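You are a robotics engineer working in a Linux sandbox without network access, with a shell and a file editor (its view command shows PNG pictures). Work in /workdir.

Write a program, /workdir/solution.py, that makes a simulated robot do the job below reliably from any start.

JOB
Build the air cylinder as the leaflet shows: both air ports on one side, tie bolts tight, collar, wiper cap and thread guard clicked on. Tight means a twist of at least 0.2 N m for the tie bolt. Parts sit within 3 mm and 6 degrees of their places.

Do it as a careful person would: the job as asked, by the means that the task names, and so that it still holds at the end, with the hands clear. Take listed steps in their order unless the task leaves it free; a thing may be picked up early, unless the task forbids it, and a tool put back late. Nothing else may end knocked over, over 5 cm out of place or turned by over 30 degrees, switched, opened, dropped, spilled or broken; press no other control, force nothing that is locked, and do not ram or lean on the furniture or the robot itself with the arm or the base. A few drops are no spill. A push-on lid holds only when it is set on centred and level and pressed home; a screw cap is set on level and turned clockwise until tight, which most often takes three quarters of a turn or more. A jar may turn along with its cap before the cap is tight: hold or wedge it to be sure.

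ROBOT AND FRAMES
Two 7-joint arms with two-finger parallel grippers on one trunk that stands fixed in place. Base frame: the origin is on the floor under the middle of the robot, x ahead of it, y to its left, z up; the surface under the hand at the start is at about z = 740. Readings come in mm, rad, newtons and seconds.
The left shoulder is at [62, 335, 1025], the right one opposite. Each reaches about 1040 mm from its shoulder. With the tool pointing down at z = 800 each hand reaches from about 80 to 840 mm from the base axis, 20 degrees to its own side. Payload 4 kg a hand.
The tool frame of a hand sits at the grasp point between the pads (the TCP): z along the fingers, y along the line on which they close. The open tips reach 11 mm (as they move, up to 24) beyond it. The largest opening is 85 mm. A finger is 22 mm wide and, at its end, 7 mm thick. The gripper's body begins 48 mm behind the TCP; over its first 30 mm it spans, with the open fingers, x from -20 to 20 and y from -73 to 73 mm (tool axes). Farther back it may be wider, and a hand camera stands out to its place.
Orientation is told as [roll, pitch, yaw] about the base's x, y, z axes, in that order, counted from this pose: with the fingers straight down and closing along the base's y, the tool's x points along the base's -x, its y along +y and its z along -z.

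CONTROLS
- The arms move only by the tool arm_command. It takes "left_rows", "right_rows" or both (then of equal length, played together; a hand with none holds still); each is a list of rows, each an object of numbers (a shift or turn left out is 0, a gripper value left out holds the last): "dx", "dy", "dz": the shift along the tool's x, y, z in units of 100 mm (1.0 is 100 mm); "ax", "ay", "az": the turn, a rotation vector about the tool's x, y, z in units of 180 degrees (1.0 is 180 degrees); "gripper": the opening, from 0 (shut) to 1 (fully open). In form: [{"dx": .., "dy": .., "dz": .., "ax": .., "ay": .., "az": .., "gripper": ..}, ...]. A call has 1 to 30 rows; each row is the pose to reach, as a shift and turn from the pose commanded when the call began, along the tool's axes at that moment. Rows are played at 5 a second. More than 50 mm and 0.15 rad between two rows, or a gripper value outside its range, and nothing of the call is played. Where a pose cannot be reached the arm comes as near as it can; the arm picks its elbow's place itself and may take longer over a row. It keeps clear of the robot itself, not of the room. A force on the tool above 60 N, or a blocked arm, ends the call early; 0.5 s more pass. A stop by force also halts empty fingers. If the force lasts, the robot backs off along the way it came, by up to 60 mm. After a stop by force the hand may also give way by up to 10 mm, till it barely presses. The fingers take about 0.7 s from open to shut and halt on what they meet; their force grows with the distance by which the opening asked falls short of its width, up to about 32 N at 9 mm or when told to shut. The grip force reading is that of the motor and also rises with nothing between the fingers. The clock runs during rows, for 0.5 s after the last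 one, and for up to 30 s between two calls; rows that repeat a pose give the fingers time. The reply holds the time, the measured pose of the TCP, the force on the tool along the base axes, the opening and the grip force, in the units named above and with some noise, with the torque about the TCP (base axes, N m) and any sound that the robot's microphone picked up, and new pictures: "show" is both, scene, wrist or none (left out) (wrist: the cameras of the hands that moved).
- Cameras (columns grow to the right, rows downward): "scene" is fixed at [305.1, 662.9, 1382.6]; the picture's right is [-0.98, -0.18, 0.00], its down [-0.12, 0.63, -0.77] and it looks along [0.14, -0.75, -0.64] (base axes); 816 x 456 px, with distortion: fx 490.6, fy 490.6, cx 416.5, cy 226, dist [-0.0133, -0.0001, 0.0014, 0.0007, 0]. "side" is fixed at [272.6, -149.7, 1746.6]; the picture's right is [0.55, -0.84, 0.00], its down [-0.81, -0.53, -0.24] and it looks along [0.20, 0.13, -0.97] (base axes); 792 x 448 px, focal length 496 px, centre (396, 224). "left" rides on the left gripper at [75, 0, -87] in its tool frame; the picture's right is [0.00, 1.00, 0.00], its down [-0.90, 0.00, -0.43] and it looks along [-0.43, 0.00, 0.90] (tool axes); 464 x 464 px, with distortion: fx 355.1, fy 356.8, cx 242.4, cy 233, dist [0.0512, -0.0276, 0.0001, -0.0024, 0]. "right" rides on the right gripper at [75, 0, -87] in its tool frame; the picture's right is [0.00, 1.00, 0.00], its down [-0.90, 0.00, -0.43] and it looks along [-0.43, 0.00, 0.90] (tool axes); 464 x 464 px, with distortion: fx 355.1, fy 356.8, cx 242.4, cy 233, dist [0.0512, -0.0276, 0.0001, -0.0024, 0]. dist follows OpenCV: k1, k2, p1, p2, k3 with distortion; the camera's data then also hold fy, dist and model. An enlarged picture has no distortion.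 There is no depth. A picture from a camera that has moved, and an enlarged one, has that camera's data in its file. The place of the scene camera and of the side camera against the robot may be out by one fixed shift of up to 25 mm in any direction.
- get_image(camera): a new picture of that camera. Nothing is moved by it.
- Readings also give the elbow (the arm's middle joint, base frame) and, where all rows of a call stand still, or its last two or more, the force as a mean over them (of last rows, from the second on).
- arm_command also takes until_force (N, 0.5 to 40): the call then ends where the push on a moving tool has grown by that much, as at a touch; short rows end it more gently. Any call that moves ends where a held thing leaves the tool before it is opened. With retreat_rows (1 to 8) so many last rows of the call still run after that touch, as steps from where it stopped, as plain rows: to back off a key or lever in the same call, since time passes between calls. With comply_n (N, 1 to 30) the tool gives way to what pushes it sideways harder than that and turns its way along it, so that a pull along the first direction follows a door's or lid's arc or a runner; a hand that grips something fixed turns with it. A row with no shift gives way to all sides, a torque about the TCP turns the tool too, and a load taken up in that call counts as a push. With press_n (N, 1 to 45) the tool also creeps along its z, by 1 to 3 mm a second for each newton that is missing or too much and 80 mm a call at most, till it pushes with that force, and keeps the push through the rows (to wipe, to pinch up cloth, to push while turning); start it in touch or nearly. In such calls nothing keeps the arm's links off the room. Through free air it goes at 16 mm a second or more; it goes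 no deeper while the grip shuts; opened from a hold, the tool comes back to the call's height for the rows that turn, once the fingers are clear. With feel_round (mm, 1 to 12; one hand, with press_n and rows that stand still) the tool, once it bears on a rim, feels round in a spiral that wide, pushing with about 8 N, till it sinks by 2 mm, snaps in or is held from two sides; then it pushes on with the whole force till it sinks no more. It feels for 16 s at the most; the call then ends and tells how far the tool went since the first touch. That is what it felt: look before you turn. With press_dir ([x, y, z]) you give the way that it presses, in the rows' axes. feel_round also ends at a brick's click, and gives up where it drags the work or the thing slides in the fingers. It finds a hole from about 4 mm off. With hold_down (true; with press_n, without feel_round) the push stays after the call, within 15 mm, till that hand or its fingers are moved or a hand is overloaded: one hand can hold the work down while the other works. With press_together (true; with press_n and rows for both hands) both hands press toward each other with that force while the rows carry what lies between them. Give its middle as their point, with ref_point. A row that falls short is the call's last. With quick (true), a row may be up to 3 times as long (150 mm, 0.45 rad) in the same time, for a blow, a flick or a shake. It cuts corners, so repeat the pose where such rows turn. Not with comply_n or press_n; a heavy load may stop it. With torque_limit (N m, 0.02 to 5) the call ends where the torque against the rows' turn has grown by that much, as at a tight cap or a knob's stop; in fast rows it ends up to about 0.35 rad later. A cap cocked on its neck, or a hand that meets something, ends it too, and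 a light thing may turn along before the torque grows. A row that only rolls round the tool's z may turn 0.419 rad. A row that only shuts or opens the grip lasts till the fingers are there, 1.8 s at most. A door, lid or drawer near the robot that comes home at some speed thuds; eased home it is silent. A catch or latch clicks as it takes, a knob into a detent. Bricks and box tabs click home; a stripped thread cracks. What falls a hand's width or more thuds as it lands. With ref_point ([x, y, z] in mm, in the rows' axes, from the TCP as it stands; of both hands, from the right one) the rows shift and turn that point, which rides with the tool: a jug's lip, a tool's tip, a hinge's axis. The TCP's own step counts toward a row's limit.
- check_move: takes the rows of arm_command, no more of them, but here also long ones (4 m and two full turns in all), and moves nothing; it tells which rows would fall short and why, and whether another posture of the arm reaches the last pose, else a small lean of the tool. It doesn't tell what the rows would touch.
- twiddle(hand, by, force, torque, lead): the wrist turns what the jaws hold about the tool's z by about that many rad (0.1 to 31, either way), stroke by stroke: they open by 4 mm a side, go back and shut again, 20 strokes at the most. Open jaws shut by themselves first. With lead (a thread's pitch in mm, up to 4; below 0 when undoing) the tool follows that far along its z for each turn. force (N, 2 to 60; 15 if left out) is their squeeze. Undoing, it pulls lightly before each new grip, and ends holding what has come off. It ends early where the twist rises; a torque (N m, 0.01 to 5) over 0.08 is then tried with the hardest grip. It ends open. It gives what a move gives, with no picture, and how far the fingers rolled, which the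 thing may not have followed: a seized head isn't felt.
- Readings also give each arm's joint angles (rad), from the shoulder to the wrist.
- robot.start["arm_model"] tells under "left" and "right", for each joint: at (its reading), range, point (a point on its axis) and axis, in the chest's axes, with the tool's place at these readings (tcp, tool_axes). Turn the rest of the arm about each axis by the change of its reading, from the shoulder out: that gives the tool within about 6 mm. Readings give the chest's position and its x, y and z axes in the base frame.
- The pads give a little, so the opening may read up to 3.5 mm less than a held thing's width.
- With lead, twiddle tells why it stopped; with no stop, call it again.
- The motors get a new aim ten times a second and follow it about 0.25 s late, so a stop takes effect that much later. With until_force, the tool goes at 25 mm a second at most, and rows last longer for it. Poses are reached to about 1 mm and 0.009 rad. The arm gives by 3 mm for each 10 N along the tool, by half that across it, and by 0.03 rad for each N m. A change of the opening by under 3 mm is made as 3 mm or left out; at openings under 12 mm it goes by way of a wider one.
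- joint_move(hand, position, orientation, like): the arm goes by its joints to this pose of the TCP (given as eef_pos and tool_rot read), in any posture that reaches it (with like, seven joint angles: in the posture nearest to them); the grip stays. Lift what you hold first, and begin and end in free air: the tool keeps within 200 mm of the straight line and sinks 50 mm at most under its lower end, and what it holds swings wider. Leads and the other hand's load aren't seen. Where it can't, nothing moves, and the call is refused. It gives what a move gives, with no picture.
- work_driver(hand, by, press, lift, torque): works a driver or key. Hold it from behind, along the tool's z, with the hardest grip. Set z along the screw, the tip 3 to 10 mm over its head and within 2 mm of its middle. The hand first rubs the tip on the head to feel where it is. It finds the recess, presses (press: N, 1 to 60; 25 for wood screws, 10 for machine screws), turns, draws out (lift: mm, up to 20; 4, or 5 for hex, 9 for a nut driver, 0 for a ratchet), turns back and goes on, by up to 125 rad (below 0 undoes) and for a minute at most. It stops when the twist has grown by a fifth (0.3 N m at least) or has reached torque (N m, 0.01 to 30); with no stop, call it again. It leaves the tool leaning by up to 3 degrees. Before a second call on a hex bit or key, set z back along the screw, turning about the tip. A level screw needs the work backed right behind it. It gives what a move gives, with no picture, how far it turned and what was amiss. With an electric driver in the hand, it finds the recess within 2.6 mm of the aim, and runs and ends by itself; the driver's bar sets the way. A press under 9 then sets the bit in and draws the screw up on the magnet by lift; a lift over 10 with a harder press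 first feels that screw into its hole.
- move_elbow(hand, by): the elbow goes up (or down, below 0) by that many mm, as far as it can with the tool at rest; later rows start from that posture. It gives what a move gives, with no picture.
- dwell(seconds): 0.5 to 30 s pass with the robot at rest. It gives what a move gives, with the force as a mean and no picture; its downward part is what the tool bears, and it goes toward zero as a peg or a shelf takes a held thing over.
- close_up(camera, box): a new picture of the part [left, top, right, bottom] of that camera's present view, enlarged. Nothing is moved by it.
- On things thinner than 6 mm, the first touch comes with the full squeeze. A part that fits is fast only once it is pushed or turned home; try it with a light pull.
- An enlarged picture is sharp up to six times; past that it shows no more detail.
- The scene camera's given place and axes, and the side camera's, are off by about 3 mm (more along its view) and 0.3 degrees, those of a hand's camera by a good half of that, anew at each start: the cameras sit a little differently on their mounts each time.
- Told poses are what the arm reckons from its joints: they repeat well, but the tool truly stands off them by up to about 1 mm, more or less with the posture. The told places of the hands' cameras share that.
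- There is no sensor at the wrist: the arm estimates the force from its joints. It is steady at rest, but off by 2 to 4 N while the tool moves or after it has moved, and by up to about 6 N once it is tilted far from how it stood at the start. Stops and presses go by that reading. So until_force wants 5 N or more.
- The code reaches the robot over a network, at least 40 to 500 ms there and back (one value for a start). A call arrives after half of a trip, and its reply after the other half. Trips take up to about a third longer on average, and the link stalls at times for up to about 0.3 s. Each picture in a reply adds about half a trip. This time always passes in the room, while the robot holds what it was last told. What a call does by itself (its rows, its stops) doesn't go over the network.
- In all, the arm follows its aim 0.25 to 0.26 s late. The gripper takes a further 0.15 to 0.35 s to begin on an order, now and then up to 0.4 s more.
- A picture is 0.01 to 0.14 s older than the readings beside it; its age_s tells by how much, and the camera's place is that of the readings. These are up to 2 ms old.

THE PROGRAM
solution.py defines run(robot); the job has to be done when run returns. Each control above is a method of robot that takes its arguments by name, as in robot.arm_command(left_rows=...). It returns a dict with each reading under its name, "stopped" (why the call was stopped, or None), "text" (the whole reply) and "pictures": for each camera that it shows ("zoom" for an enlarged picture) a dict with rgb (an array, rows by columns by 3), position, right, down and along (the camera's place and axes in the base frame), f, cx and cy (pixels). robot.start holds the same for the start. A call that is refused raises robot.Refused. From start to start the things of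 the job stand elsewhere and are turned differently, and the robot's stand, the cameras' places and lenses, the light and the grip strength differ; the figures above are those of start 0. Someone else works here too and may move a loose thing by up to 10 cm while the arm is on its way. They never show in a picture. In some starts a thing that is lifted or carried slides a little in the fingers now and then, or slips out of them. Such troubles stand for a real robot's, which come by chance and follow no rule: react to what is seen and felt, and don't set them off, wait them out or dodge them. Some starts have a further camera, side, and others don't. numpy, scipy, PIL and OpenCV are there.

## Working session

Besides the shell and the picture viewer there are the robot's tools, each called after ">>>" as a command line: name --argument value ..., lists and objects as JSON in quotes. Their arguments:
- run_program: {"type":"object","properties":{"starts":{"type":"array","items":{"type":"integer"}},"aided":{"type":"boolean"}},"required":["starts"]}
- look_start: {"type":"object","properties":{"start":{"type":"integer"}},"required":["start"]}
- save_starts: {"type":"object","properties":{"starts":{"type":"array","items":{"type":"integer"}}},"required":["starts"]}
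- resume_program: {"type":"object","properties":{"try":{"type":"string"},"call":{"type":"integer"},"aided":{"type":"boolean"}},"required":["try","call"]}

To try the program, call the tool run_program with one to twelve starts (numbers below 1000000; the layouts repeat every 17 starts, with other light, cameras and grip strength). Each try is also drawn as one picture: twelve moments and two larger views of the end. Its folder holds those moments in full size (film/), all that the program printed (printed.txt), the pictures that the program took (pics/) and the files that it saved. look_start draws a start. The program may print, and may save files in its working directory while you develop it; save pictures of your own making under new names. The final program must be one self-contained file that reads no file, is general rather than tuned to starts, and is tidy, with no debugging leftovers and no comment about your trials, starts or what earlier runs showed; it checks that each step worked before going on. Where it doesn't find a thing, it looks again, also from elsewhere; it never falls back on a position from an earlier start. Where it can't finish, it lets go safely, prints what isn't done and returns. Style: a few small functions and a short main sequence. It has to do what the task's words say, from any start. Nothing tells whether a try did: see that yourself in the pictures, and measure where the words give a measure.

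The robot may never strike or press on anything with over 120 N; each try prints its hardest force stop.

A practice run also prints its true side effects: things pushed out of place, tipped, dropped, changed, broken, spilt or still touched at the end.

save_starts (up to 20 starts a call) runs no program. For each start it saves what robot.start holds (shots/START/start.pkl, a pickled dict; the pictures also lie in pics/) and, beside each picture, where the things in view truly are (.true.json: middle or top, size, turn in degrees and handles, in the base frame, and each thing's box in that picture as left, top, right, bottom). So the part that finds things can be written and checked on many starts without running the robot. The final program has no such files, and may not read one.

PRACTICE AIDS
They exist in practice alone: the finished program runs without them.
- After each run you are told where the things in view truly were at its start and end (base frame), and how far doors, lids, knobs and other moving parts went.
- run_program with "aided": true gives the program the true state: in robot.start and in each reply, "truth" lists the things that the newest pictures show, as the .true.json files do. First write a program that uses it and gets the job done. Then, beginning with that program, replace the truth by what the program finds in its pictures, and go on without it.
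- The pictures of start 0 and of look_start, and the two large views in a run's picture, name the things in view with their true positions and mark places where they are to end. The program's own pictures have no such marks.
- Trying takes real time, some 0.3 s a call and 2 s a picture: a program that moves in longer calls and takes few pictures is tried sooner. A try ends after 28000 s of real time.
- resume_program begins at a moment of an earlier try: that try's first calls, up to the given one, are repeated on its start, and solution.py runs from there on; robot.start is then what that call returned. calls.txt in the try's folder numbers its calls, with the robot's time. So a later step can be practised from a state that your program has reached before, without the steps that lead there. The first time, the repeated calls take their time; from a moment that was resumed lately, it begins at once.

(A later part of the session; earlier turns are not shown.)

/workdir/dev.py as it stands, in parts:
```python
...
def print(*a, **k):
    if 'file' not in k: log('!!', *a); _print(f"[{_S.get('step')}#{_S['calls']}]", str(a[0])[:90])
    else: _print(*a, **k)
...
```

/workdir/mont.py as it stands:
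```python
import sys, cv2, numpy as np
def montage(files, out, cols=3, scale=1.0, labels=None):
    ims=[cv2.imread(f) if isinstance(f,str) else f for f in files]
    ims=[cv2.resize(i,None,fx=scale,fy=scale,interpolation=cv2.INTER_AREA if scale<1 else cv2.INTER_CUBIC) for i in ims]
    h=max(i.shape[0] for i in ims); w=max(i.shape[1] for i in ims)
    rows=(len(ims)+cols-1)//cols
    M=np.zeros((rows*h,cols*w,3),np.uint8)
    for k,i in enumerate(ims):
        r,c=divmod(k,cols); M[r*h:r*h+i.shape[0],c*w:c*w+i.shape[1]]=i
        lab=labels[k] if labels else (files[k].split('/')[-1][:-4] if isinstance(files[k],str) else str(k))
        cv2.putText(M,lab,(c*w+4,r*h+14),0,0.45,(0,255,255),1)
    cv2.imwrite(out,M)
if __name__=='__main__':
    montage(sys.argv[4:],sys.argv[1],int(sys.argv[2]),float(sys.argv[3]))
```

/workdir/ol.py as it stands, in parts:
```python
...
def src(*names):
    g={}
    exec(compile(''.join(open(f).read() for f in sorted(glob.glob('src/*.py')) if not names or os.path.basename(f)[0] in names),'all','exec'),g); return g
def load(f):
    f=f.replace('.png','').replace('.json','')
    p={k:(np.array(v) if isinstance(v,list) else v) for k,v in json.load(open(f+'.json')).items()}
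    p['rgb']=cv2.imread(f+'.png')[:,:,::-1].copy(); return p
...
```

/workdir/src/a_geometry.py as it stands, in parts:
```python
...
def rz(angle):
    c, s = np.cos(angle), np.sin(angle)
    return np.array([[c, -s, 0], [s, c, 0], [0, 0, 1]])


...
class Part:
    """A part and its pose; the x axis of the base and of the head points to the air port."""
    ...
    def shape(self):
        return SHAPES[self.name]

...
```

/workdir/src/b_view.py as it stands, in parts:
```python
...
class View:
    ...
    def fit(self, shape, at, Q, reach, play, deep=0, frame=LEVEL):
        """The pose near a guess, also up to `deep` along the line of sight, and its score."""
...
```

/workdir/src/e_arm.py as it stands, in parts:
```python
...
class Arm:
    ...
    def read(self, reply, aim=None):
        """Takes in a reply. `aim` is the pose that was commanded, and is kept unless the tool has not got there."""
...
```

View /workdir/m1.png

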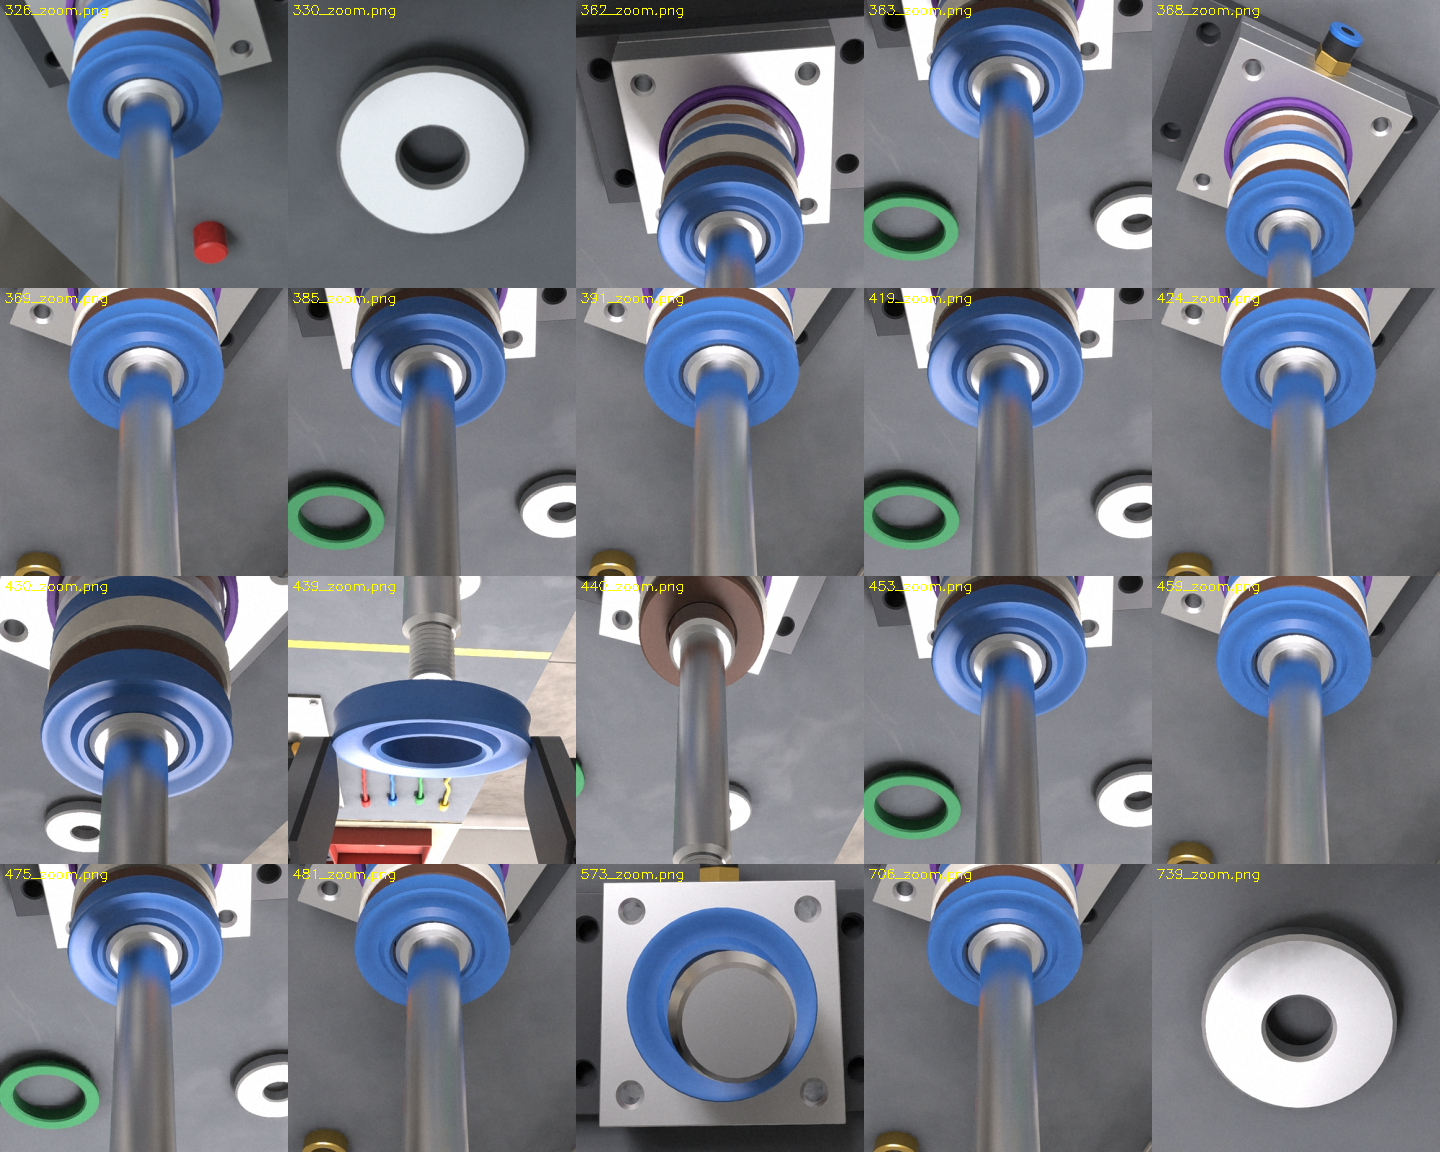

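```bash
cd /workdir && cat src/c_find.py
```

```text
# ---------------------------------------------------------------- finding parts

LONG = ('piston rod', 'barrel', 'tie bolt')
SMALL = ('collar', 'guide bush', 'wiper cap', 'thread guard')


def hue_match(tints, shape):
    return 1 / (1 + (gap(tints, [*shape.colour, 0]) / (0.12 + 0.35 * np.linalg.norm(shape.colour))) ** 4)


def colour_match(view, part):
    """The share of the part's upper face that has the right colour and is evenly bright."""
    inner, outer, height = part.gauge.face
    height -= min(5, part.shape.height / 2) * (tilt(part.Q) > 0.6)
    radii = inner + min(2, (outer - inner) / 2), (inner + outer) / 2
    seen = view.colours(part.point(np.vstack([circle(r, height, 24) for r in radii])))
    light = np.median(seen[:, 2])
    plausible = part.gauge.light[0] < light < part.gauge.light[1]
    return plausible * np.mean(hue_match(seen, part.shape) / (1 + ((seen[:, 2] - light) / 0.55) ** 4))


def judge(view, part, reach):
    """How well the view shows the part within `reach` of this place (0 to 1), and the part moved there."""
    at, score = view.search(part.gauge, part.at, part.Q, reach)
    part = Part(part.name, at, part.Q)
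    return score * colour_match(view, part) * np.sqrt(view.in_sight(part)), part


def credible(view, part, score):
    """Whether a close look bears a part out. Glare or shade may spoil its colour."""
    return score * (0.3 + 0.7 * colour_match(view, part)) > 0.14


def best_sight(views, part, reach):
    return max((judge(view, part, reach) for view in views), key=lambda t: t[0])


def face_port(view, part):
    """Turns a base or a head by quarter turns so that its x axis points to the brass and blue air port."""
    def evidence(Q):
        nut, collet = (view.colours(part.at + box((x, x + 3), (-4, 4), (z, z + 3), 2) @ Q.T) @ [1, -1, 0]
                       for x, z in ((43, part.shape.plate - 10), (51, part.shape.plate - 10)))
        return np.percentile(nut, 80) - np.percentile(collet, 20)
    part.Q = max((part.Q @ rz(k * np.pi / 2) for k in range(4)), key=evidence)
    return evidence(part.Q)


def dark_bore(view, part):
    """Near 1 for the through bore of the head, near 0 for the shallow socket of the base."""
    darkest = np.percentile(view.colours(part.point(np.vstack([circle(r, 25) for r in (2, 5, 8)])))[:, 2], 10)
    return 1 / (1 + np.exp((darkest + 0.75) / 0.1))


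@lru_cache(None)
def stencils(name, pixel):
    """The outline of a part's upper face as kernels for an edge field, one for each heading worth trying."""
    shape = SHAPES[name]
    if shape.plate:
        P, T = shape.edges(1000 * UP)
        P, T = P[gap(P, 0) > 30], T[gap(P, 0) > 30]
    else:
        P = np.vstack([circle(r, 0, 90) for r in shape.face[:2] if r > 0])
        T = unit(np.cross(UP, P))
    half, kernels = int(gap(P, 0).max() / pixel) + 2, []
    for yaw in np.radians(np.arange(0, 90, 5) if shape.plate else [0]):
        kernel = np.zeros((2 * half + 1,) * 2, complex)
        i, j, _ = (np.rint(P @ rz(yaw).T / pixel).astype(int).clip(-half, half) + half).T
        np.add.at(kernel, (j, i), -(T @ rz(yaw).T @ [1, 1j, 0]) ** 2 / len(P))
        kernels.append((yaw, kernel))
    return kernels


def upright_candidates(view, name, floor, area, most=4, pixel=1.25):
    """Places in `area` (x range, y range) where the part may stand at height `floor`, with their scores."""
    shape = SHAPES[name]
    area = tuple((max(low, middle - 320), min(high, middle + 320)) for (low, high), middle in zip(area, view.eye))
    if any(high - low < 60 for low, high in area):
        return []
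    x, y, uv, field = view.plan(4 * round((floor + shape.face[2]) / 4), area, pixel)
    field = field * (view.sample(view.hidden, uv, 1) == 0)
    yaws, kernels = zip(*stencils(name, pixel))
    maps = np.array([cv2.filter2D(field.real, -1, k.real) + cv2.filter2D(field.imag, -1, k.imag) for k in kernels])
    best, found = maps.max(0), []
    for _ in range(5 * most):
        j, i = np.unravel_index(best.argmax(), best.shape)
        if best[j, i] < 0.05 or len(found) == most:
            break
        cv2.circle(best, (i, j), int(0.6 * shape.face[1] / pixel), -1, -1)
        part = Part(name, np.array([x[j, i], y[j, i], floor]), rz(yaws[maps[:, j, i].argmax()]))
        if colour_match(view, part) > 0.2:
            score, part = judge(view, part, 2)
            if shape.plate:
                score *= np.clip(face_port(view, part), 0.5, 1)
            if shape.plate and floor == TABLE:
                score *= 1 - 0.6 * abs(dark_bore(view, part) - (name == 'head'))
            found.append((score, part))
    return found


def walls(shape):
    """The straight stretches of a profile, as radius, lower end and upper end."""
    return [(r, z, z2) for (r, z), (r2, z2) in zip(shape.profile, shape.profile[1:]) if r == r2 and z2 > z + 2]


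def long_evidence(view, shape, at, axis):
    """For many places and axes of a long part: how well the edges show both of its flanks, and its rims."""
    flanks = np.array([(0.9 * r, z) for r, a, b in walls(shape) for z in np.arange(a + 2, b, 4)])
    rims = np.array([(r, z) for r, a, b in walls(shape) for z in (a, b)])
    across = unit(np.cross(axis, at - view.eye))
    course = (unit(view.project(at + shape.height * axis) - view.project(at)) @ [1, -1j])[:, None] ** 2

    def edges(P, way):
        uv = view.project(at[:, None] + P[:, :1] * way[:, None] + P[:, 1:] * axis[:, None])
        return (view.sample(view.field(1.0), uv) * course).real

    return (np.minimum(-edges(flanks, across), -edges(flanks, -across)).clip(0) @ np.sqrt(flanks[:, 0])
            + sum(edges(rims, side * np.cross(axis, across)) for side in (-1, 1)) @ np.sqrt(rims[:, 0]) / 2)


def along_edges(view, shape, area):
    """For each straight edge in the picture: the places and axes in which a long part on the table fits it best."""
    shaft, low, high = max(walls(shape), key=lambda wall: wall[2] - wall[1])
    segments, guesses = cv2.createLineSegmentDetector().detect(view.rgb.mean(2).astype(np.uint8))[0], []
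    for ends in [] if segments is None else segments.reshape(-1, 2, 2).astype(float):
        first, last = view.ray(ends)
        sight, across = unit(first + last), unit(np.cross(first, last))
        distance = (view.eye[2] - TABLE - 30) / max(-sight[2], 0.1)
        if (not 0.2 * (high - low) < np.linalg.norm(last - first) * distance < 1.3 * shape.height
                or view.sample(view.hidden, ends.mean(0), 1) or not within(area, view.eye + distance * sight)):
            continue
        angle = np.radians(np.arange(0, 360, 3))[:, None]
        axes = np.cos(angle) * sight + np.sin(angle) * unit(last - first)
        axes = axes[(axes[:, 2] > -0.4) & (abs(axes @ sight) < 0.9)]
        lift = (np.outer(gap(axes, 0), shape.profile[:, 0]) - np.outer(axes[:, 2], shape.profile[:, 1])).max(1)
        choices = product(range(len(axes)), np.arange(low, high, 3), np.linspace(-shaft, shaft, 5))
        k, station, offset = np.array(list(choices)).T
        axis, lift = axes[k.astype(int)], lift[k.astype(int)]
        at = view.eye + offset[:, None] * across - station[:, None] * axis
        at += sight * ((TABLE + lift - at[:, 2]) / sight[2])[:, None]
        scores = long_evidence(view, shape, at, axis) - 100 * ~(within(area, at) & within(area, at + shape.height * axis))
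        best = np.argsort(-scores)[:min(1000, (scores > 0).sum())]
        guesses += [(scores.max(), at[best], axis[best])] * (len(best) > 0)
    return sorted(guesses, key=lambda t: -t[0])[:8]


def long_guesses(views, name, area):
    """Rough poses in which a long part may lie or lean on the table, with their evidence."""
    guesses = []
    for _, at, axis in [guess for view in views for guess in along_edges(view, SHAPES[name], area)]:
        scores = sum(long_evidence(view, SHAPES[name], at, axis) for view in views)
        part = Part(name, at[scores.argmax()], along(axis[scores.argmax()]))
        guesses.append((scores.max() / (0.5 + sum(view.in_sight(part) for view in views)), part))
    return guesses


def blobs(views, name, points):
    """Those three of the points at which the views most agree on the colour of a part, or on edges if it is grey."""
    shape, votes, seen, found = SHAPES[name], 0, 0.4, []
    for view in views:
        likeness = abs(view.field(1.0)) if shape.colour is METAL else hue_match(view.tints(view.soft), shape)
        spread, uv = 0.75 * shape.face[1] * view.focal[0] / (view.eye[2] - TABLE), view.project(points)
        votes = votes + np.sqrt(view.sample(cv2.GaussianBlur(likeness * (view.hidden == 0), (0, 0), spread), uv))
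        seen = seen + (view.sample(view.hidden, uv, 1) == 0)
    votes = votes / seen
    for _ in range(3):
        found.append(points[votes.argmax()])
        votes[gap(points, found[-1]) < 50] = 0
    return found


def short_guesses(views, name, middle):
    """Rough poses, at any tilt, of a short part whose middle is near this point, with their evidence."""
    shape, guesses = SHAPES[name], []
    shifts = np.array(list(product(np.linspace(-12, 12, 11), repeat=3)))
    for slope in np.linspace(0, np.pi, 13)[:7 if shape.reversible or shape.plate else 13]:
        yaws = np.linspace(0, 2 * np.pi, max(1, int(24 * np.sin(slope))), False)
        for yaw, spin in product(yaws, SPINS[:6 if shape.plate else 1]):
            Q = rz(yaw) @ ry(slope) @ rz(spin)
            outlines = [(view, view.outline(shape, middle - Q @ shape.middle, Q)) for view in views]
            scores = sum(view.scores([x[::len(P) // 90 + 1] for x in (P, *rest)], shifts, 1.6)
                         for view, (P, *rest) in outlines if len(P) >= 20) + 0 * shifts[:, 0]
            guesses.append((scores.max(), Part(name, middle + shifts[scores.argmax()] - Q @ shape.middle, Q)))
    return guesses


def agreement(views, part):
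    """How well the views show the part (0 to 1), as far as they have it in sight."""
    return sum(judge(view, part, 1)[0] for view in views) / (sum(np.sqrt(view.in_sight(part)) for view in views) + 0.3)


def settled(views, guesses):
    """The best of these rough poses fitted to all views, with their scores, the best first."""
    found = []
    for _, part in sorted(guesses, key=lambda t: -t[0])[:16]:
        for spreads in ((4, 3, 3, 2, 2), (2, 1.5, 1.5, 1, 1, 1)):
            part.at, part.Q = refine(views, part.shape, part.at, part.Q, (3, 3, 3, 0.1, 0.1, 0.1), spreads)
        found.append((agreement(views, part), part))
    return sorted(found, key=lambda t: -t[0])


def locate(views, corners, around, reach):
    """The level pose of a fixture, near `around`, in which its outline through `corners` fits the views best."""
    sides = [np.linspace(a, b, int(np.linalg.norm(b - a) / 14) + 3) for a, b in zip(corners, np.roll(corners, -1, 0))]
    P, T = np.vstack([side[1:-1] for side in sides]), np.vstack([unit(side[2:] - side[1:-1]) for side in sides])
    at, yaw = np.array(around, float), 0.0
    for reach, step, sweep, blur in ((reach, 6, 0.2, 3.0), (12, 1.5, 0.04, 1.0)):
        ticks = np.arange(-reach, reach + 1, step)
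        places, yaws = at + list(product(ticks, ticks, [0])), yaw + np.linspace(-sweep, sweep, 9)
        scores = np.zeros((len(yaws), len(places)))
        for (k, angle), view in product(enumerate(yaws), views):
            X = P @ rz(angle).T
            tangent = unit(view.project(at + X + T @ rz(angle).T) - view.project(at + X)) @ [1, -1j]
            scores[k] -= (view.sample(view.field(blur), view.project(places[:, None] + X)) * tangent ** 2).real.mean(1)
        k, i = np.unravel_index(scores.argmax(), scores.shape)
        at, yaw = places[i], yaws[k]
    return at, rz(yaw), scores.max()
```

```bash
cd /workdir && cat src/a_geometry.py; cat ol.py; cat dev.py | head -150
```

```text
"""Assembles the air cylinder of the leaflet with two arms and their hand cameras.

Parts are found and measured by fitting their known outlines to the pictures. Grasps and paths
are chosen against a height map of the bench. Lengths are in mm, angles in rad; a pose is a
point and a rotation matrix, and the point of a part is the middle of its underside.
"""
from dataclasses import dataclass, replace
from functools import lru_cache
from itertools import product

import cv2
import numpy as np
from scipy.optimize import least_squares
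from scipy.spatial.transform import Rotation

TABLE = 740.0
LEVEL = np.eye(3)
UP = np.array([0.0, 0.0, 1.0])
DOWN = np.diag([-1.0, 1.0, -1.0])
SPINS = np.radians(np.arange(0, 360, 15))


class Trouble(Exception):
    """A step did not work out."""


# ---------------------------------------------------------------- geometry

def turn(vector):
    return Rotation.from_rotvec(vector).as_matrix()


def rz(angle):
    c, s = np.cos(angle), np.sin(angle)
    return np.array([[c, -s, 0], [s, c, 0], [0, 0, 1]])


def ry(angle):
    c, s = np.cos(angle), np.sin(angle)
    return np.array([[c, 0, s], [0, 1, 0], [-s, 0, c]])


def tool(yaw, lean=0.0):
    """Fingers down, leaning about their closing line so that the camera comes lower."""
    return rz(yaw) @ ry(-lean) @ DOWN


def unit(v):
    return v / (np.linalg.norm(v, axis=-1, keepdims=True) + 1e-9)


def gap(a, b):
    """Distance as seen from above."""
    return np.linalg.norm((np.asarray(a) - b)[..., :2], axis=-1)


def within(area, P):
    """Whether points lie over an area, given as its x range and its y range."""
    low, high = np.transpose(area)
    return ((P[..., :2] > low) & (P[..., :2] < high)).all(-1)


def heading(Q):
    return np.arctan2(Q[1, 0], Q[0, 0])


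def tilt(Q):
    return np.arccos(np.clip(Q[2, 2], -1, 1))


def along(axis):
    """A frame with this z axis and a level y axis."""
    return rz(np.arctan2(axis[1], axis[0])) @ ry(np.arccos(np.clip(unit(axis)[2], -1, 1)))


def circle(r, z=0.0, n=16):
    a = np.linspace(0, 2 * np.pi, n, endpoint=False)
    return np.c_[r * np.cos(a), r * np.sin(a), np.full(n, z)]


def drum(r, low, high):
    return np.vstack([circle(r, low), circle(r, high)])


def box(xs, ys, zs, step=np.inf):
    """Corners of a box, or points about `step` apart on its faces."""
    axes = [np.linspace(a, b, max(2, int(np.ceil(abs(b - a) / step)) + 1)) for a, b in (xs, ys, zs)]
    P = np.array(list(product(*axes)))
    return P[((P == P.min(0)) | (P == P.max(0))).any(1)]


# ---------------------------------------------------------------- the parts

class Shape:
    """A turned profile (radius, height), on a square plate with four bolt holes if `plate` is its top."""

    def __init__(self, profile, face, colour, hulls=None, plate=None, light=None):
        self.profile, self.plate = np.array(profile, float), plate
        self.radius, self.height = self.profile.max(0)
        self.face, self.colour, self.light = face, colour, light or (-0.5 if colour is METAL else -1.2, 9)
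        self.hulls = hulls or [drum(self.radius, 0, self.height)]
        self.middle = self.height / 2 * UP
        self.reversible = {(r, round(self.height - z, 1)) for r, z in profile} == {(r, round(z, 1)) for r, z in profile}
        section = np.zeros((int(self.height * 10) + 3, int(self.radius * 10) + 3), np.uint8)
        cv2.fillPoly(section, [np.round(self.profile * 10).astype(np.int32)], 1)
        self.section = cv2.erode(section, np.ones((3, 3)))

    def edges(self, eye):
        """Points and tangents of the edges that are seen from `eye`, in the part's own frame."""
        curves = []

        def hoop(r, z, middle=(0, 0, 0)):
            P = circle(r, z, int(16 + 2.5 * r))
            curves.append((P + middle, unit(np.cross(UP, P))))

        def line(a, b):
            steps = np.linspace(0, 1, int(np.linalg.norm(b - a) / 2) + 3)[1:-1, None]
            curves.append((a + steps * (b - a), 0 * steps + unit(b - a)))

        for (r, z), (r2, z2) in zip(self.profile, np.roll(self.profile, -1, 0)):
            if r > 0 and (self.plate is None or z >= self.plate):
                hoop(r, z)
            if r == r2 and z2 > z + 2 and gap(eye, 0) > r > 0:
                for side in (-1, 1):
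                    Q = rz(np.arctan2(eye[1], eye[0]) + side * np.arccos(r / gap(eye, 0)))
                    line(Q @ [r, 0, z], Q @ [r, 0, z2])
        for k in range(4 if self.plate else 0):
            Q = rz(k * np.pi / 2)
            line(Q @ [39.8, -39.8, self.plate], Q @ [39.8, 39.8, self.plate])
            hoop(4.7, self.plate, Q @ HOLE)
            hoop(3.2, self.plate - 1.5, Q @ HOLE)
        P, T = map(np.vstack, zip(*curves))
        steps = np.geomspace(0.4, max(self.height, 2 * self.radius), 50)[:, None]
        X = P[:, None] + unit(eye - P)[:, None] * steps
        i, j = np.round(X[..., 2] * 10).astype(int), np.round(gap(X, 0) * 10).astype(int)
        inside = (i >= 0) & (i < self.section.shape[0]) & (j < self.section.shape[1])
        seen = ~(self.section[i * inside, j * inside] * inside).any(1)
        return P[seen], T[seen]


def ring(outer, bore, height, colour, bevel=1.0, bore_bevel=1.0, **looks):
    a, b, c, d = bore / 2, outer / 2, bore_bevel, bevel
    profile = [(a + c, 0), (b - d, 0), (b, d), (b, height - d), (b - d, height), (a + c, height), (a, height - c), (a, c)]
    return Shape(profile, (a, b, height - 0.5), colour, **looks)


HOLE = np.array([30.0, 30.0, 0.0])
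METAL = (0.02, -0.03)
KNOB = Shape([(0, 133), (7.2, 133), (7.2, 147), (12.65, 147), (12.65, 159.1), (11.45, 160.2), (0, 160.2)],
             (0, 11.4, 160), METAL, hulls=[drum(12.7, 133, 160.2)], light=(-9, 0.3))
THREAD = Shape([(0, 0), (2.9, 0.2), (2.95, 16), (3, 133), (0, 133)], (0, 3, 16), METAL)  # its two ends, without the flanks
STUB = Shape([(0, 0), (3, 0), (3, 11), (0, 11)], (0, 3, 11), METAL)
# face: inner radius, outer radius and height of what shows from above; colour: log red/green, log blue/green;
# light: the range of its log brightness against the bench.
SHAPES = {
    'base': Shape([(0, 34), (24.6, 34), (24.6, 38.8), (23.4, 40), (12, 40), (12, 44), (11, 45), (9.7, 45), (8.5, 43.8),
                   (8.5, 21), (0, 21)], (26, 38, 34), METAL, plate=34,
                  hulls=[box((-40, 40), (-60, 60), (0, 10), 12), box((-40, 40), (-40, 40), (0, 34)), drum(25, 34, 40),
                         drum(12, 40, 45), box((40, 56), (-8, 8), (12, 30))]),
    'barrel seal': ring(57, 50, 4, (0.29, 0.42), 0.9, 1.1),
    'bumper ring': ring(40, 25, 8, (0.32, -0.65)),
    'piston rod': Shape([(0, 0), (7, 0), (8, 1), (8, 24), (24, 24), (24, 28.5), (23.5, 29), (12, 29), (12, 64),
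                         (10.5, 65.5), (8, 65.5), (8, 159.5), (5.8, 161), (5.8, 175), (4.8, 176), (0, 176)],
                        (13, 24, 28), METAL, hulls=[drum(24, 24, 29), drum(12, 0, 65), drum(8, 65, 160), drum(6, 160, 176)]),
    'piston seal': Shape([(13.5, 0), (15, 0), (16.8, 2), (24, 0), (24.4, 0.8), (23, 4.5), (24.4, 8.2), (24, 9), (16.8, 7),
                          (15, 9), (13.5, 9), (12.5, 8), (12.5, 1)], (12.5, 24.4, 8.5), (-0.44, 0.37)),
    'guide ring': ring(48.8, 25, 10, METAL, 0.9),
    'magnet ring': ring(47, 25, 8, (0.29, -0.16), light=(-0.7, 0.35)),
    'piston disc': ring(48.3, 16.8, 8, METAL, 1.1),
    'collar': ring(28, 16.8, 11, (0.17, -0.56), 0.8),
    'barrel': ring(57, 50, 96, METAL, 0.2, 1.4),
    'stepped seal': Shape([(20.5, 0), (23, 0), (24.5, 1.5), (24.5, 6), (28.5, 6), (28.5, 8.5), (28, 9), (21.5, 9),
                           (20.5, 8)], (20.5, 28.5, 8.5), (-0.57, -0.37)),
    'head': Shape([(16.9, 26), (16.9, 37.7), (16.6, 38), (12.8, 38), (12, 37.2), (12, 18), (8.5, 18), (8.5, 0), (16.9, 0)],
                  (19, 38, 26), METAL, plate=26,
                  hulls=[box((-40, 40), (-40, 40), (0, 26), 12), drum(17, 26, 38), box((40, 56), (-8, 8), (6, 24))]),
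    'tie bolt': Shape([(0, 0), (2.5, 0), (3, 0.5), (3, 16), (3, 133), *KNOB.profile[1:]], KNOB.face, METAL,
                      hulls=[drum(3, 0, 133), *KNOB.hulls], light=(-9, -0.1)),
    'guide bush': ring(23.2, 16.8, 26, (0.26, -0.4), 0.8, 0.8),
    'wiper cap': Shape([(15.5, 0), (16.2, 0.7), (16.2, 11), (14.2, 13), (8.4, 13), (8.4, 10), (13, 10), (13, 0)],
                       (8.4, 16, 12), (-0.65, -0.02)),
    'thread guard': Shape([(0, 15), (6, 15), (6, 0.8), (6.8, 0), (8.6, 0), (9.5, 0.9), (9.5, 16.2), (8, 17.7), (0, 17.7)],
                          (0, 9.4, 16.5), (0.9, 0.0)),
}


@dataclass(eq=False)
class Part:
    """A part and its pose; the x axis of the base and of the head points to the air port."""
    name: str
    at: np.ndarray
    Q: np.ndarray

    @property
    def shape(self):
        return SHAPES[self.name]

    @property
    def upright(self):
        return tilt(self.Q) < 0.2

    @property
    def gauge(self):
        """The shape by which it is measured; of a standing bolt little shows but the knob."""
        return KNOB if self.name == 'tie bolt' and self.upright else self.shape

    @property
    def middle(self):
        return self.point(self.shape.middle)

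    def point(self, local):
        return self.at + np.asarray(local, float) @ self.Q.T

    def solids(self):
        return [self.point(hull) for hull in self.shape.hulls]

    def raised(self, height):
        return Part(self.name, self.at + height * UP, self.Q)

    def reversed(self):
        """Its pose if the other end is taken for its underside."""
        return self.point(2 * self.shape.middle), self.Q @ DOWN

    def like(self, expected):
        """The part with that end for its underside that is expected to be it, if its two ends look alike."""
        flipped = self.shape.reversible and self.Q[:, 2] @ expected.Q[:, 2] < -0.5
        return Part(self.name, *self.reversed()) if flipped else self

    def showpiece(self):
        """Points round that portion of the part by which it is measured."""
        if self.shape.plate:
            return self.point(box((-40, 40), (-40, 40), (self.shape.plate, self.shape.height)))
        return self.point(np.vstack(self.gauge.hulls))
# offline helpers
import json,glob,os,time,numpy as np,cv2
from mont import montage
from lay import truth
np.set_printoptions(precision=2,suppress=True,linewidth=200)
def src(*names):
    g={}
    exec(compile(''.join(open(f).read() for f in sorted(glob.glob('src/*.py')) if not names or os.path.basename(f)[0] in names),'all','exec'),g); return g
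def load(f):
    f=f.replace('.png','').replace('.json','')
    p={k:(np.array(v) if isinstance(v,list) else v) for k,v in json.load(open(f+'.json')).items()}
    p['rgb']=cv2.imread(f+'.png')[:,:,::-1].copy(); return p
def surveys():
    for d in sorted(glob.glob('runs/025_*')+glob.glob('runs/026_*')):
        s=int(d.split('start')[1]); yield s,[load(f) for f in sorted(glob.glob(d+'/pics/*.png')) if '/000_' not in f]
NAMES={'cylinder base':'base','cylinder barrel':'barrel','cylinder head':'head'}
def true_parts(s):
    out=[]
    for t in truth(s%17):
        n=NAMES.get(t['name'],t['name']); c=np.array([*t['centre'][:2],t['foot_top_z'][0]],float); a=np.radians(t['yaw'])
        if n in('base','head'):
            out.append((n,c,a,t))
        else: out.append((n,c,a,t))
    return out
def draw(v,items,s=1.5):
    im=cv2.resize(v.told['rgb'][:,:,::-1],None,fx=s,fy=s,interpolation=cv2.INTER_CUBIC)
    for S,c,Q,col in items:
        P,uv,n=v.outline(S,np.array(c,float),Q)
        for u in uv: cv2.circle(im,tuple(np.round(((u+0.5)*s-0.5)*8).astype(int)),7,col,-1,cv2.LINE_AA,3)
    return im
def all_surveys():
    seen=set()
    for d in sorted(glob.glob('runs/0[2-9]*')+glob.glob('runs/[1-9]*')):
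        s=int(d.split('start')[1])
        if s<17 or s in seen or int(d[5:8])<25: continue
        fs=sorted([f for f in glob.glob(d+'/pics/*.png') if '/000_' not in f],key=lambda f:int(f.split('/')[-1].split('_')[0]))[:6]
        if len(fs)==6 and not any('zoom' in f or 'scene' in f for f in fs): seen.add(s); yield s,fs


# ================= development only
import time as _time, pickle as _pickle, base64 as _b64, traceback as _tb, os as _os
np.set_printoptions(precision=2, suppress=True, linewidth=250)
_LOG = open('log.txt', 'w'); _S = dict(calls=0, t=0, depth=0)
def log(*a): print(*a, file=_LOG, flush=True)
def _deg(Q): return np.degrees([-Q[1, 2], Q[0, 2], heading(Q)]).round(1)
class _Robot:
    def __init__(s, r): s.r = r; s.start = r.start; s.Refused = r.Refused
    def __getattr__(s, name):
        def call(**kw):
            _S['calls'] += 1
            try: r = getattr(s.r, name)(**kw)
            except s.r.Refused as e:
                log(f"  #{_S['calls']} {name} REFUSED {e}"); raise
            _S.setdefault('replies', {})[_S['calls']] = (name, {k: ({c: {x: y for x, y in p.items() if x != 'rgb'} for c, p in v.items()} if k == 'pictures' else v) for k, v in r.items()})
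            _S['t'] = r.get('t', _S['t']); h = kw.get('hand') or kw.get('camera') or ('left' if 'left_rows' in kw else 'right')
            if name in ('close_up', 'get_image'): log(f"  #{_S['calls']} {name} {h}")
            else:
                extra = ' '.join(f'{k}={kw[k]}' for k in ('until_force', 'press_n', 'by') if k in kw)
                log(f"  #{_S['calls']} {name[:5]} {h[0]} t{r['t']} n{len(kw.get(h + '_rows', []))} {extra} p{r[h + '_eef_pos']} F{r[h + '_force']} w{r[h + '_width']}",
                    *([f"rolled {r['fingers rolled']}"] if 'fingers rolled' in r else []), *(['STOP ' + r['stopped'][:70]] if r['stopped'] else []), *([f"HEARD {r['heard']}"] if r.get('heard') else []))
            return r
        return call
_read = Arm.read
def _read2(self, reply, aim=None):
    old = getattr(self, 'aim', None)
    try: return _read(self, reply, aim)
    finally:
        if aim and old and not reply['stopped']: _S.setdefault('errs', []).append((np.linalg.norm(aim[0] - old[0]), *(self.at - aim[0]), *Rotation.from_matrix(self.R @ aim[1].T).as_rotvec()))
        if 'short' in reply['text'] or 'not reach' in reply['text']: log('   TEXT', [l for l in reply['text'].split('\n') if 'short' in l])
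Arm.read = _read2
_fit = View.fit
def _fit2(self, shape, at, Q, *a, **k):
    r = _fit(self, shape, at, Q, *a, **k); name = ([n for n in SHAPES if SHAPES[n] is shape] + ['tie bolt'])[0]; p = Part(name, r[0], r[1])
    try: extra = f'col {colour_match(self, p):.2f} vis {self.in_sight(p):.2f}'
    except Exception: extra = ''
    log(f"    fit {name} {r[0]} moved {r[0] - at} rot {_deg(r[1])} score {r[2]:.2f} {extra}")
    _S.setdefault('fits', []).append((_S['calls'], name, at, Q, r[0], r[1], r[2], self.eye, self.axes, self.grey, np.packbits(self.hidden)))
    return r
View.fit = _fit2
_search = View.search
def _search2(self, shape, at, Q, reach, pivot=np.inf):
    r = _search(self, shape, at, Q, reach, pivot)
    if pivot < 1000:
        log(f'    tip search {reach} moved {r[0] - at} score {r[1]:.2f}')
        if reach < 10: _S.setdefault('fits', []).append((_S['calls'], 'tip', at, Q, r[0], Q, r[1], self.eye, self.axes, self.grey, np.packbits(self.hidden)))
    return r
View.search = _search2
def _wrap(name, show):
    f = globals()[name]
    def g(*a, **k):
        log(f'>> {name}', show(*a, **k)); r = f(*a, **k)
        if name in ('inspect',): log(f'<< {name}', r and (r.at - a[1]().at, _deg(r.Q @ a[1]().Q.T)))
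        if name in ('survey',):
            log('<< survey missing', a[0].bench.missing(), 'rack', a[0].bench.rack[0], '; '.join(f'{p.name} {p.at.round()} {tilt(p.Q):.2f}' for p in a[0].bench.built + a[0].bench.loose))
        if name == 'calibrate': log('<< cal', a[1].correction)
        if name == 'measure_load': log('<< load', a[0].load.at, 'world tilt', _deg(a[0].held().Q))
        if name == 'measure_tip': log('<< tip', a[0].held().at, _S.get('last_search'))
        if name == 'screw': log('<< screw', r)
        return r
    globals()[name] = g
def _lean(plan, part): return round(float(np.arccos(-tool_pose(plan.grasp, part)[1][2, 2])), 2)
_wrap('pick', lambda c, part, plan: f'{part.name} {part.at} {plan.arm.hand} cost {plan.cost:.1f} lean {_lean(plan, part)} rise {plan.rise:.0f}')
_wrap('put', lambda c, plan, goal, entry: f'goal {goal().at} entry {entry:.0f}')
for _n in ('inspect', 'survey', 'calibrate', 'measure_load', 'measure_tip', 'screw', 'press_home', 'set_aside'): _wrap(_n, lambda *a, **k: '')
_persist = persist
def _dump(cell):
    b = cell.bench; P = lambda L: [(p.name, p.at.tolist(), p.Q.tolist()) for p in L]
    return dict(rack=[x.tolist() for x in b.rack], leaflet=[x.tolist() for x in b.leaflet], loose=P(b.loose), built=P(b.built),
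                arms=[(a.correction.tolist(), a.grey.tolist(), a.mount.tolist(), {k: a.lens[k] for k in ('f', 'cx', 'cy')}) for a in cell.arms])
def persist(cell, task, *args):
    _S['step'] = _S.get('step', -1) + 1
    if RESUME and _S['step'] < RESUME['step']: return
    if RESUME and _S['step'] == RESUME['step']:
        b = cell.bench; P = lambda L: [Part(n, np.array(a), np.array(Q)) for n, a, Q in L]
        b.rack, b.leaflet = [tuple(map(np.array, RESUME[k])) for k in ('rack', 'leaflet')]; b.loose, b.built = P(RESUME['loose']), P(RESUME['built'])
        for a, (c, g, m, l) in zip(cell.arms, RESUME['arms']): a.correction, a.grey, a.mount = np.array(c), np.array(g), np.array(m)
    log(f"==== step {_S['step']} {task.__name__} {args} call {_S['calls']} t {_S['t']} real {_time.time() - _S['t0']:.0f}")
    if cell.bench.rack: _S.setdefault('states', {})[_S['step']] = dict(_dump(cell), step=_S['step'], call=_S['calls'])
    if _S['step'] > LAST: raise Trouble('stop')
    if task is tighten and SKIP: return
    return _persist(cell, task, *args)
_print = print
def print(*a, **k):
    if 'file' not in k: log('!!', *a); _print(f"[{_S.get('step')}#{_S['calls']}]", str(a[0])[:90])
    else: _print(*a, **k)
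_run = run
_judge = judge
def judge(view, part, reach):
    r = _judge(view, part, reach)
    if reach in (0.7, 2.5) and _S.get('judged') is not None: _S['judged'].append((r[0], r[1], view))
    return r
_inspect = inspect
def inspect(cell, goal):
    _S['judged'] = []; r = _inspect(cell, goal)
    judged, _S['judged'] = _S['judged'], None
    if judged:
        s, p, v = max(judged, key=lambda t: t[0]); log(f'   judged {s:.2f} dz {p.at[2] - goal().at[2]:.1f} col {colour_match(v, p):.2f} vis {v.in_sight(p):.2f}')
        if r is None: _S.setdefault('fits', []).append((_S['calls'], p.name, goal().at, p.Q, p.at, p.Q, s, v.eye, v.axes, v.grey, np.packbits(v.hidden)))
    return r
def run(robot):
    _S['t0'] = _time.time()
    if RESUME:
        _S['calls'] = RESUME['call']
        robot.start['pictures'] = {h: dict(RESUME['arms'][i][3], rgb=np.zeros((464, 464, 3))) for i, h in enumerate(('left', 'right'))}
    try: _run(_Robot(robot))
    except Exception:
        log(_tb.format_exc()); _print(_tb.format_exc()[-500:])
    _pickle.dump({k: _S.get(k) for k in ('fits', 'states', 'errs', 'replies', 'exams')}, open('dev.pkl', 'wb'))
    import resource; _print('MB', resource.getrusage(resource.RUSAGE_SELF).ru_maxrss // 1024, 't', _S['t'], 'real', round(_time.time() - _S['t0']), 'calls', _S['calls'])
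_identify = Bench.identify
def _identify2(self, views, name, near):
    t0 = _time.time(); r = _identify(self, views, name, near)
    log(f'<< identify {name} near {np.round(near)} views {len(views)} score {r[0]:.2f}', r[1] and (r[1].middle, r[1].Q[:, 2]), f'{_time.time() - t0:.0f}s')
    P = lambda L: [(p.name, p.at, p.Q) for p in L]
    _S.setdefault('exams', []).append(dict(call=_S['calls'], name=name, near=near, score=r[0], part=r[1] and (r[1].at, r[1].Q), bench=(self.rack, self.leaflet, P(self.loose), P(self.built)),
        views=[(v.told, v.eye, v.axes, v.grey, np.packbits(v.hand)) for v in views]))
    return r
Bench.identify = _identify2
_plan_aside = plan_aside
def plan_aside(cell, part):
    t0 = _time.time(); r = _plan_aside(cell, part)
    log(f'<< plan_aside {part.name} cost {r[0].cost:.1f}', r[1] and (r[1].at, r[1].Q[:, 2], r[0].recipe.width), f'{_time.time() - t0:.0f}s'); return r
_best_plan = best_plan
def best_plan(*a):
    t0 = _time.time(); r = _best_plan(*a); log(f'<< best_plan cost {r[0].cost:.1f} {_time.time() - t0:.0f}s'); return r
```

```bash
cd /workdir && python3 - <<'EOF'
import glob,re,collections,numpy as np
D=collections.defaultdict(list)
for f in sorted(glob.glob('runs/0[45]*/log.txt')):
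    step=None; last=None; L=open(f).read().split('\n')
    for i,l in enumerate(L):
        m=re.match(r"==== step (\d+) mount \('([a-z ]+)'",l)
        if m: step=m.group(2)
        m=re.match(r"   judged (\S+) dz (\S+) col (\S+) vis (\S+)",l)
        if m:
            prev=L[i-1]
            mm=re.match(r"<< inspect \(array\(\[(.*?)\]\), array\(\[(.*?)\]\)",prev)
            if mm:
                d=[float(x) for x in mm.group(1).split(',')]; r=[float(x) for x in mm.group(2).split(',')]
                D[step].append((float(m.group(1)),float(m.group(3)),d[2],np.hypot(*r[:2]),f[5:18]))
for k,v in D.items():
    a=np.array([x[:4] for x in v])
    print(k,len(v),'score',np.percentile(a[:,0],[0,5,50]).round(2),'col',np.percentile(a[:,1],[0,5,50]).round(2),'dz',np.percentile(a[:,2],[0,2,5,50,95]).round(1))
    print('    low:',[x for x in v if x[2]<-2.2 and x[3]<5][:8])
EOF
```

```text
barrel seal 145 score [0.06 0.18 0.3 ] col [0.22 0.41 0.65] dz [-4.3 -2.3 -1.4  3.  11.3]
    low: [(0.18, 0.44, -2.32, np.float64(3.2310988842807022), '057_start208/'), (0.24, 0.5, -2.24, np.float64(4.188078318274385), '059_start205/')]
bumper ring 46 score [0.25 0.34 0.57] col [0.37 0.5  0.87] dz [-0.4 -0.3 -0.2  0.2  2.8]
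    low: []
piston rod 43 score [0.2  0.35 0.45] col [0.62 0.7  0.79] dz [-3.  -2.7 -2.5  0.3  1.8]
    low: [(0.45, 0.78, -2.97, np.float64(0.8602325267042626), '046_start85/l'), (0.44, 0.8, -2.68, np.float64(0.9219544457292888), '046_start87/l'), (0.46, 0.82, -2.4, np.float64(0.9), '046_start88/l'), (0.43, 0.77, -2.56, np.float64(0.806225774829855), '046_start92/l')]
piston seal 79 score [0.19 0.24 0.4 ] col [0.37 0.52 0.74] dz [-0.4 -0.3 -0.3  0.6  1.3]
    low: []
guide ring 43 score [0.39 0.42 0.51] col [0.73 0.75 0.9 ] dz [-1.6 -1.4 -1.3  1.2  1.7]
    low: []
magnet ring 40 score [0.08 0.43 0.49] col [0.4  0.84 0.92] dz [0.2 0.3 0.3 0.6 1.1]
    low: []
piston disc 40 score [0.48 0.49 0.55] col [0.75 0.79 0.9 ] dz [-0.3 -0.3 -0.2  0.7  1.4]
    low: []
collar 113 score [0.19 0.22 0.34] col [0.39 0.4  0.63] dz [-0.4 -0.2 -0.1  1.4  2.8]
    low: []
barrel 54 score [0.15 0.21 0.7 ] col [0.52 0.65 0.97] dz [-1.9 -0.9 -0.5  0.3  4.2]
    low: []
stepped seal 50 score [0.19 0.3  0.59] col [0.78 0.89 0.97] dz [ 0.   0.2  0.3  0.9 10.6]
    low: []
head 45 score [0.26 0.29 0.6 ] col [0.78 0.83 0.88] dz [-0.4 -0.4 -0.3  0.3  0.8]
    low: []
tie bolt 142 score [0.14 0.52 0.63] col [0.89 0.98 1.  ] dz [-0.2  0.   0.2  0.8  1.7]
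    low: []
guide bush 34 score [0.23 0.24 0.28] col [0.55 0.59 0.67] dz [-1.  -0.7 -0.5  0.1  1.3]
    low: []
wiper cap 36 score [0.27 0.27 0.42] col [0.53 0.56 0.82] dz [-0.8 -0.8 -0.5  0.3  0.8]
    low: []
thread guard 34 score [0.51 0.57 0.7 ] col [0.69 0.77 0.94] dz [0.5 0.5 0.6 1.2 1.8]
    low: []
```

```bash
cd /workdir && cat > r126.py <<'EOF'
import ol,numpy as np
g=ol.src(); Part=g['Part']; rz=g['rz']
d='runs/060_start126/pics/'
grey=np.median([g['View'](ol.load(d+f'{k}_{h}.png')).grey for k,h in (('341','left'),('345','left'),('348','left'))],0)
greyr=np.median([g['View'](ol.load(d+f'{k}_{h}.png')).grey for k,h in (('353','right'),('356','right'),('359','right'))],0)
print(grey,greyr)
for a,b in (('362','363'),('368','369'),('384','385'),('418','419'),('705','706')):
  for gr in (grey,greyr):
    v=g['View'](ol.load(d+a+'_zoom.png'),grey=gr)
    ray=v.ray(np.array(v.rgb.shape[:2])/2)[0]; c=v.eye+ray*(779-v.eye[2])/ray[2]; c[2]=740
    s,at,Q=max(((r[2],r[0],r[1]) for r in (v.fit(g['SHAPES']['base'],c,rz(y),8,(2,2,.4,0,0,.1)) for y in np.radians(np.arange(0,90,6)))),key=lambda t:t[0])
    v=g['View'](ol.load(d+b+'_zoom.png'),grey=gr)
    home=Part('piston disc',np.r_[at[:2],740+89.7],Q)
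    sc,p=g['over_seat'](v,home)
    s2,p2=g['judge'](v,Part('piston seal',np.r_[at[:2],740+81],Q),1.5)
    print(a,round(s,2),at,'disc',round(sc,2),p.at-home.at,round(g['tilt'](p.Q),2),'col',round(g['colour_match'](v,p),2),'seal',round(s2,2))
EOF
python3 r126.py
```

```text
[4.99 5.03 5.07] [5.   5.   5.04]
362 0.41 [541.46 -58.82 742.3 ] disc 0.15 [-0.48 -2.38 -2.89] 0.03 col 0.38 seal 0.29
362 0.41 [541.46 -58.82 742.3 ] disc 0.15 [-0.48 -2.38 -2.89] 0.03 col 0.38 seal 0.32
368 0.4 [540.51 -57.64 742.17] disc 0.14 [-0.36  2.84 -1.74] 0.02 col 0.38 seal 0.39
368 0.4 [540.51 -57.64 742.17] disc 0.14 [-0.36  2.84 -1.74] 0.02 col 0.37 seal 0.39
384 0.42 [541.16 -58.7  741.97] disc 0.15 [-0.32 -2.37 -3.  ] 0.03 col 0.38 seal 0.3
384 0.42 [541.16 -58.7  741.97] disc 0.15 [-0.32 -2.37 -3.  ] 0.03 col 0.37 seal 0.33
418 0.42 [541.27 -58.67 741.99] disc 0.15 [-0.35 -2.39 -2.95] 0.03 col 0.37 seal 0.3
418 0.42 [541.27 -58.67 741.99] disc 0.15 [-0.35 -2.39 -2.95] 0.03 col 0.37 seal 0.33
705 0.39 [542.93 -54.08 742.12] disc 0.12 [-1.68  3.05 -1.09] 0.02 col 0.33 seal 0.32
705 0.39 [542.93 -54.08 742.12] disc 0.12 [-1.68  3.05 -1.09] 0.02 col 0.32 seal 0.33
```

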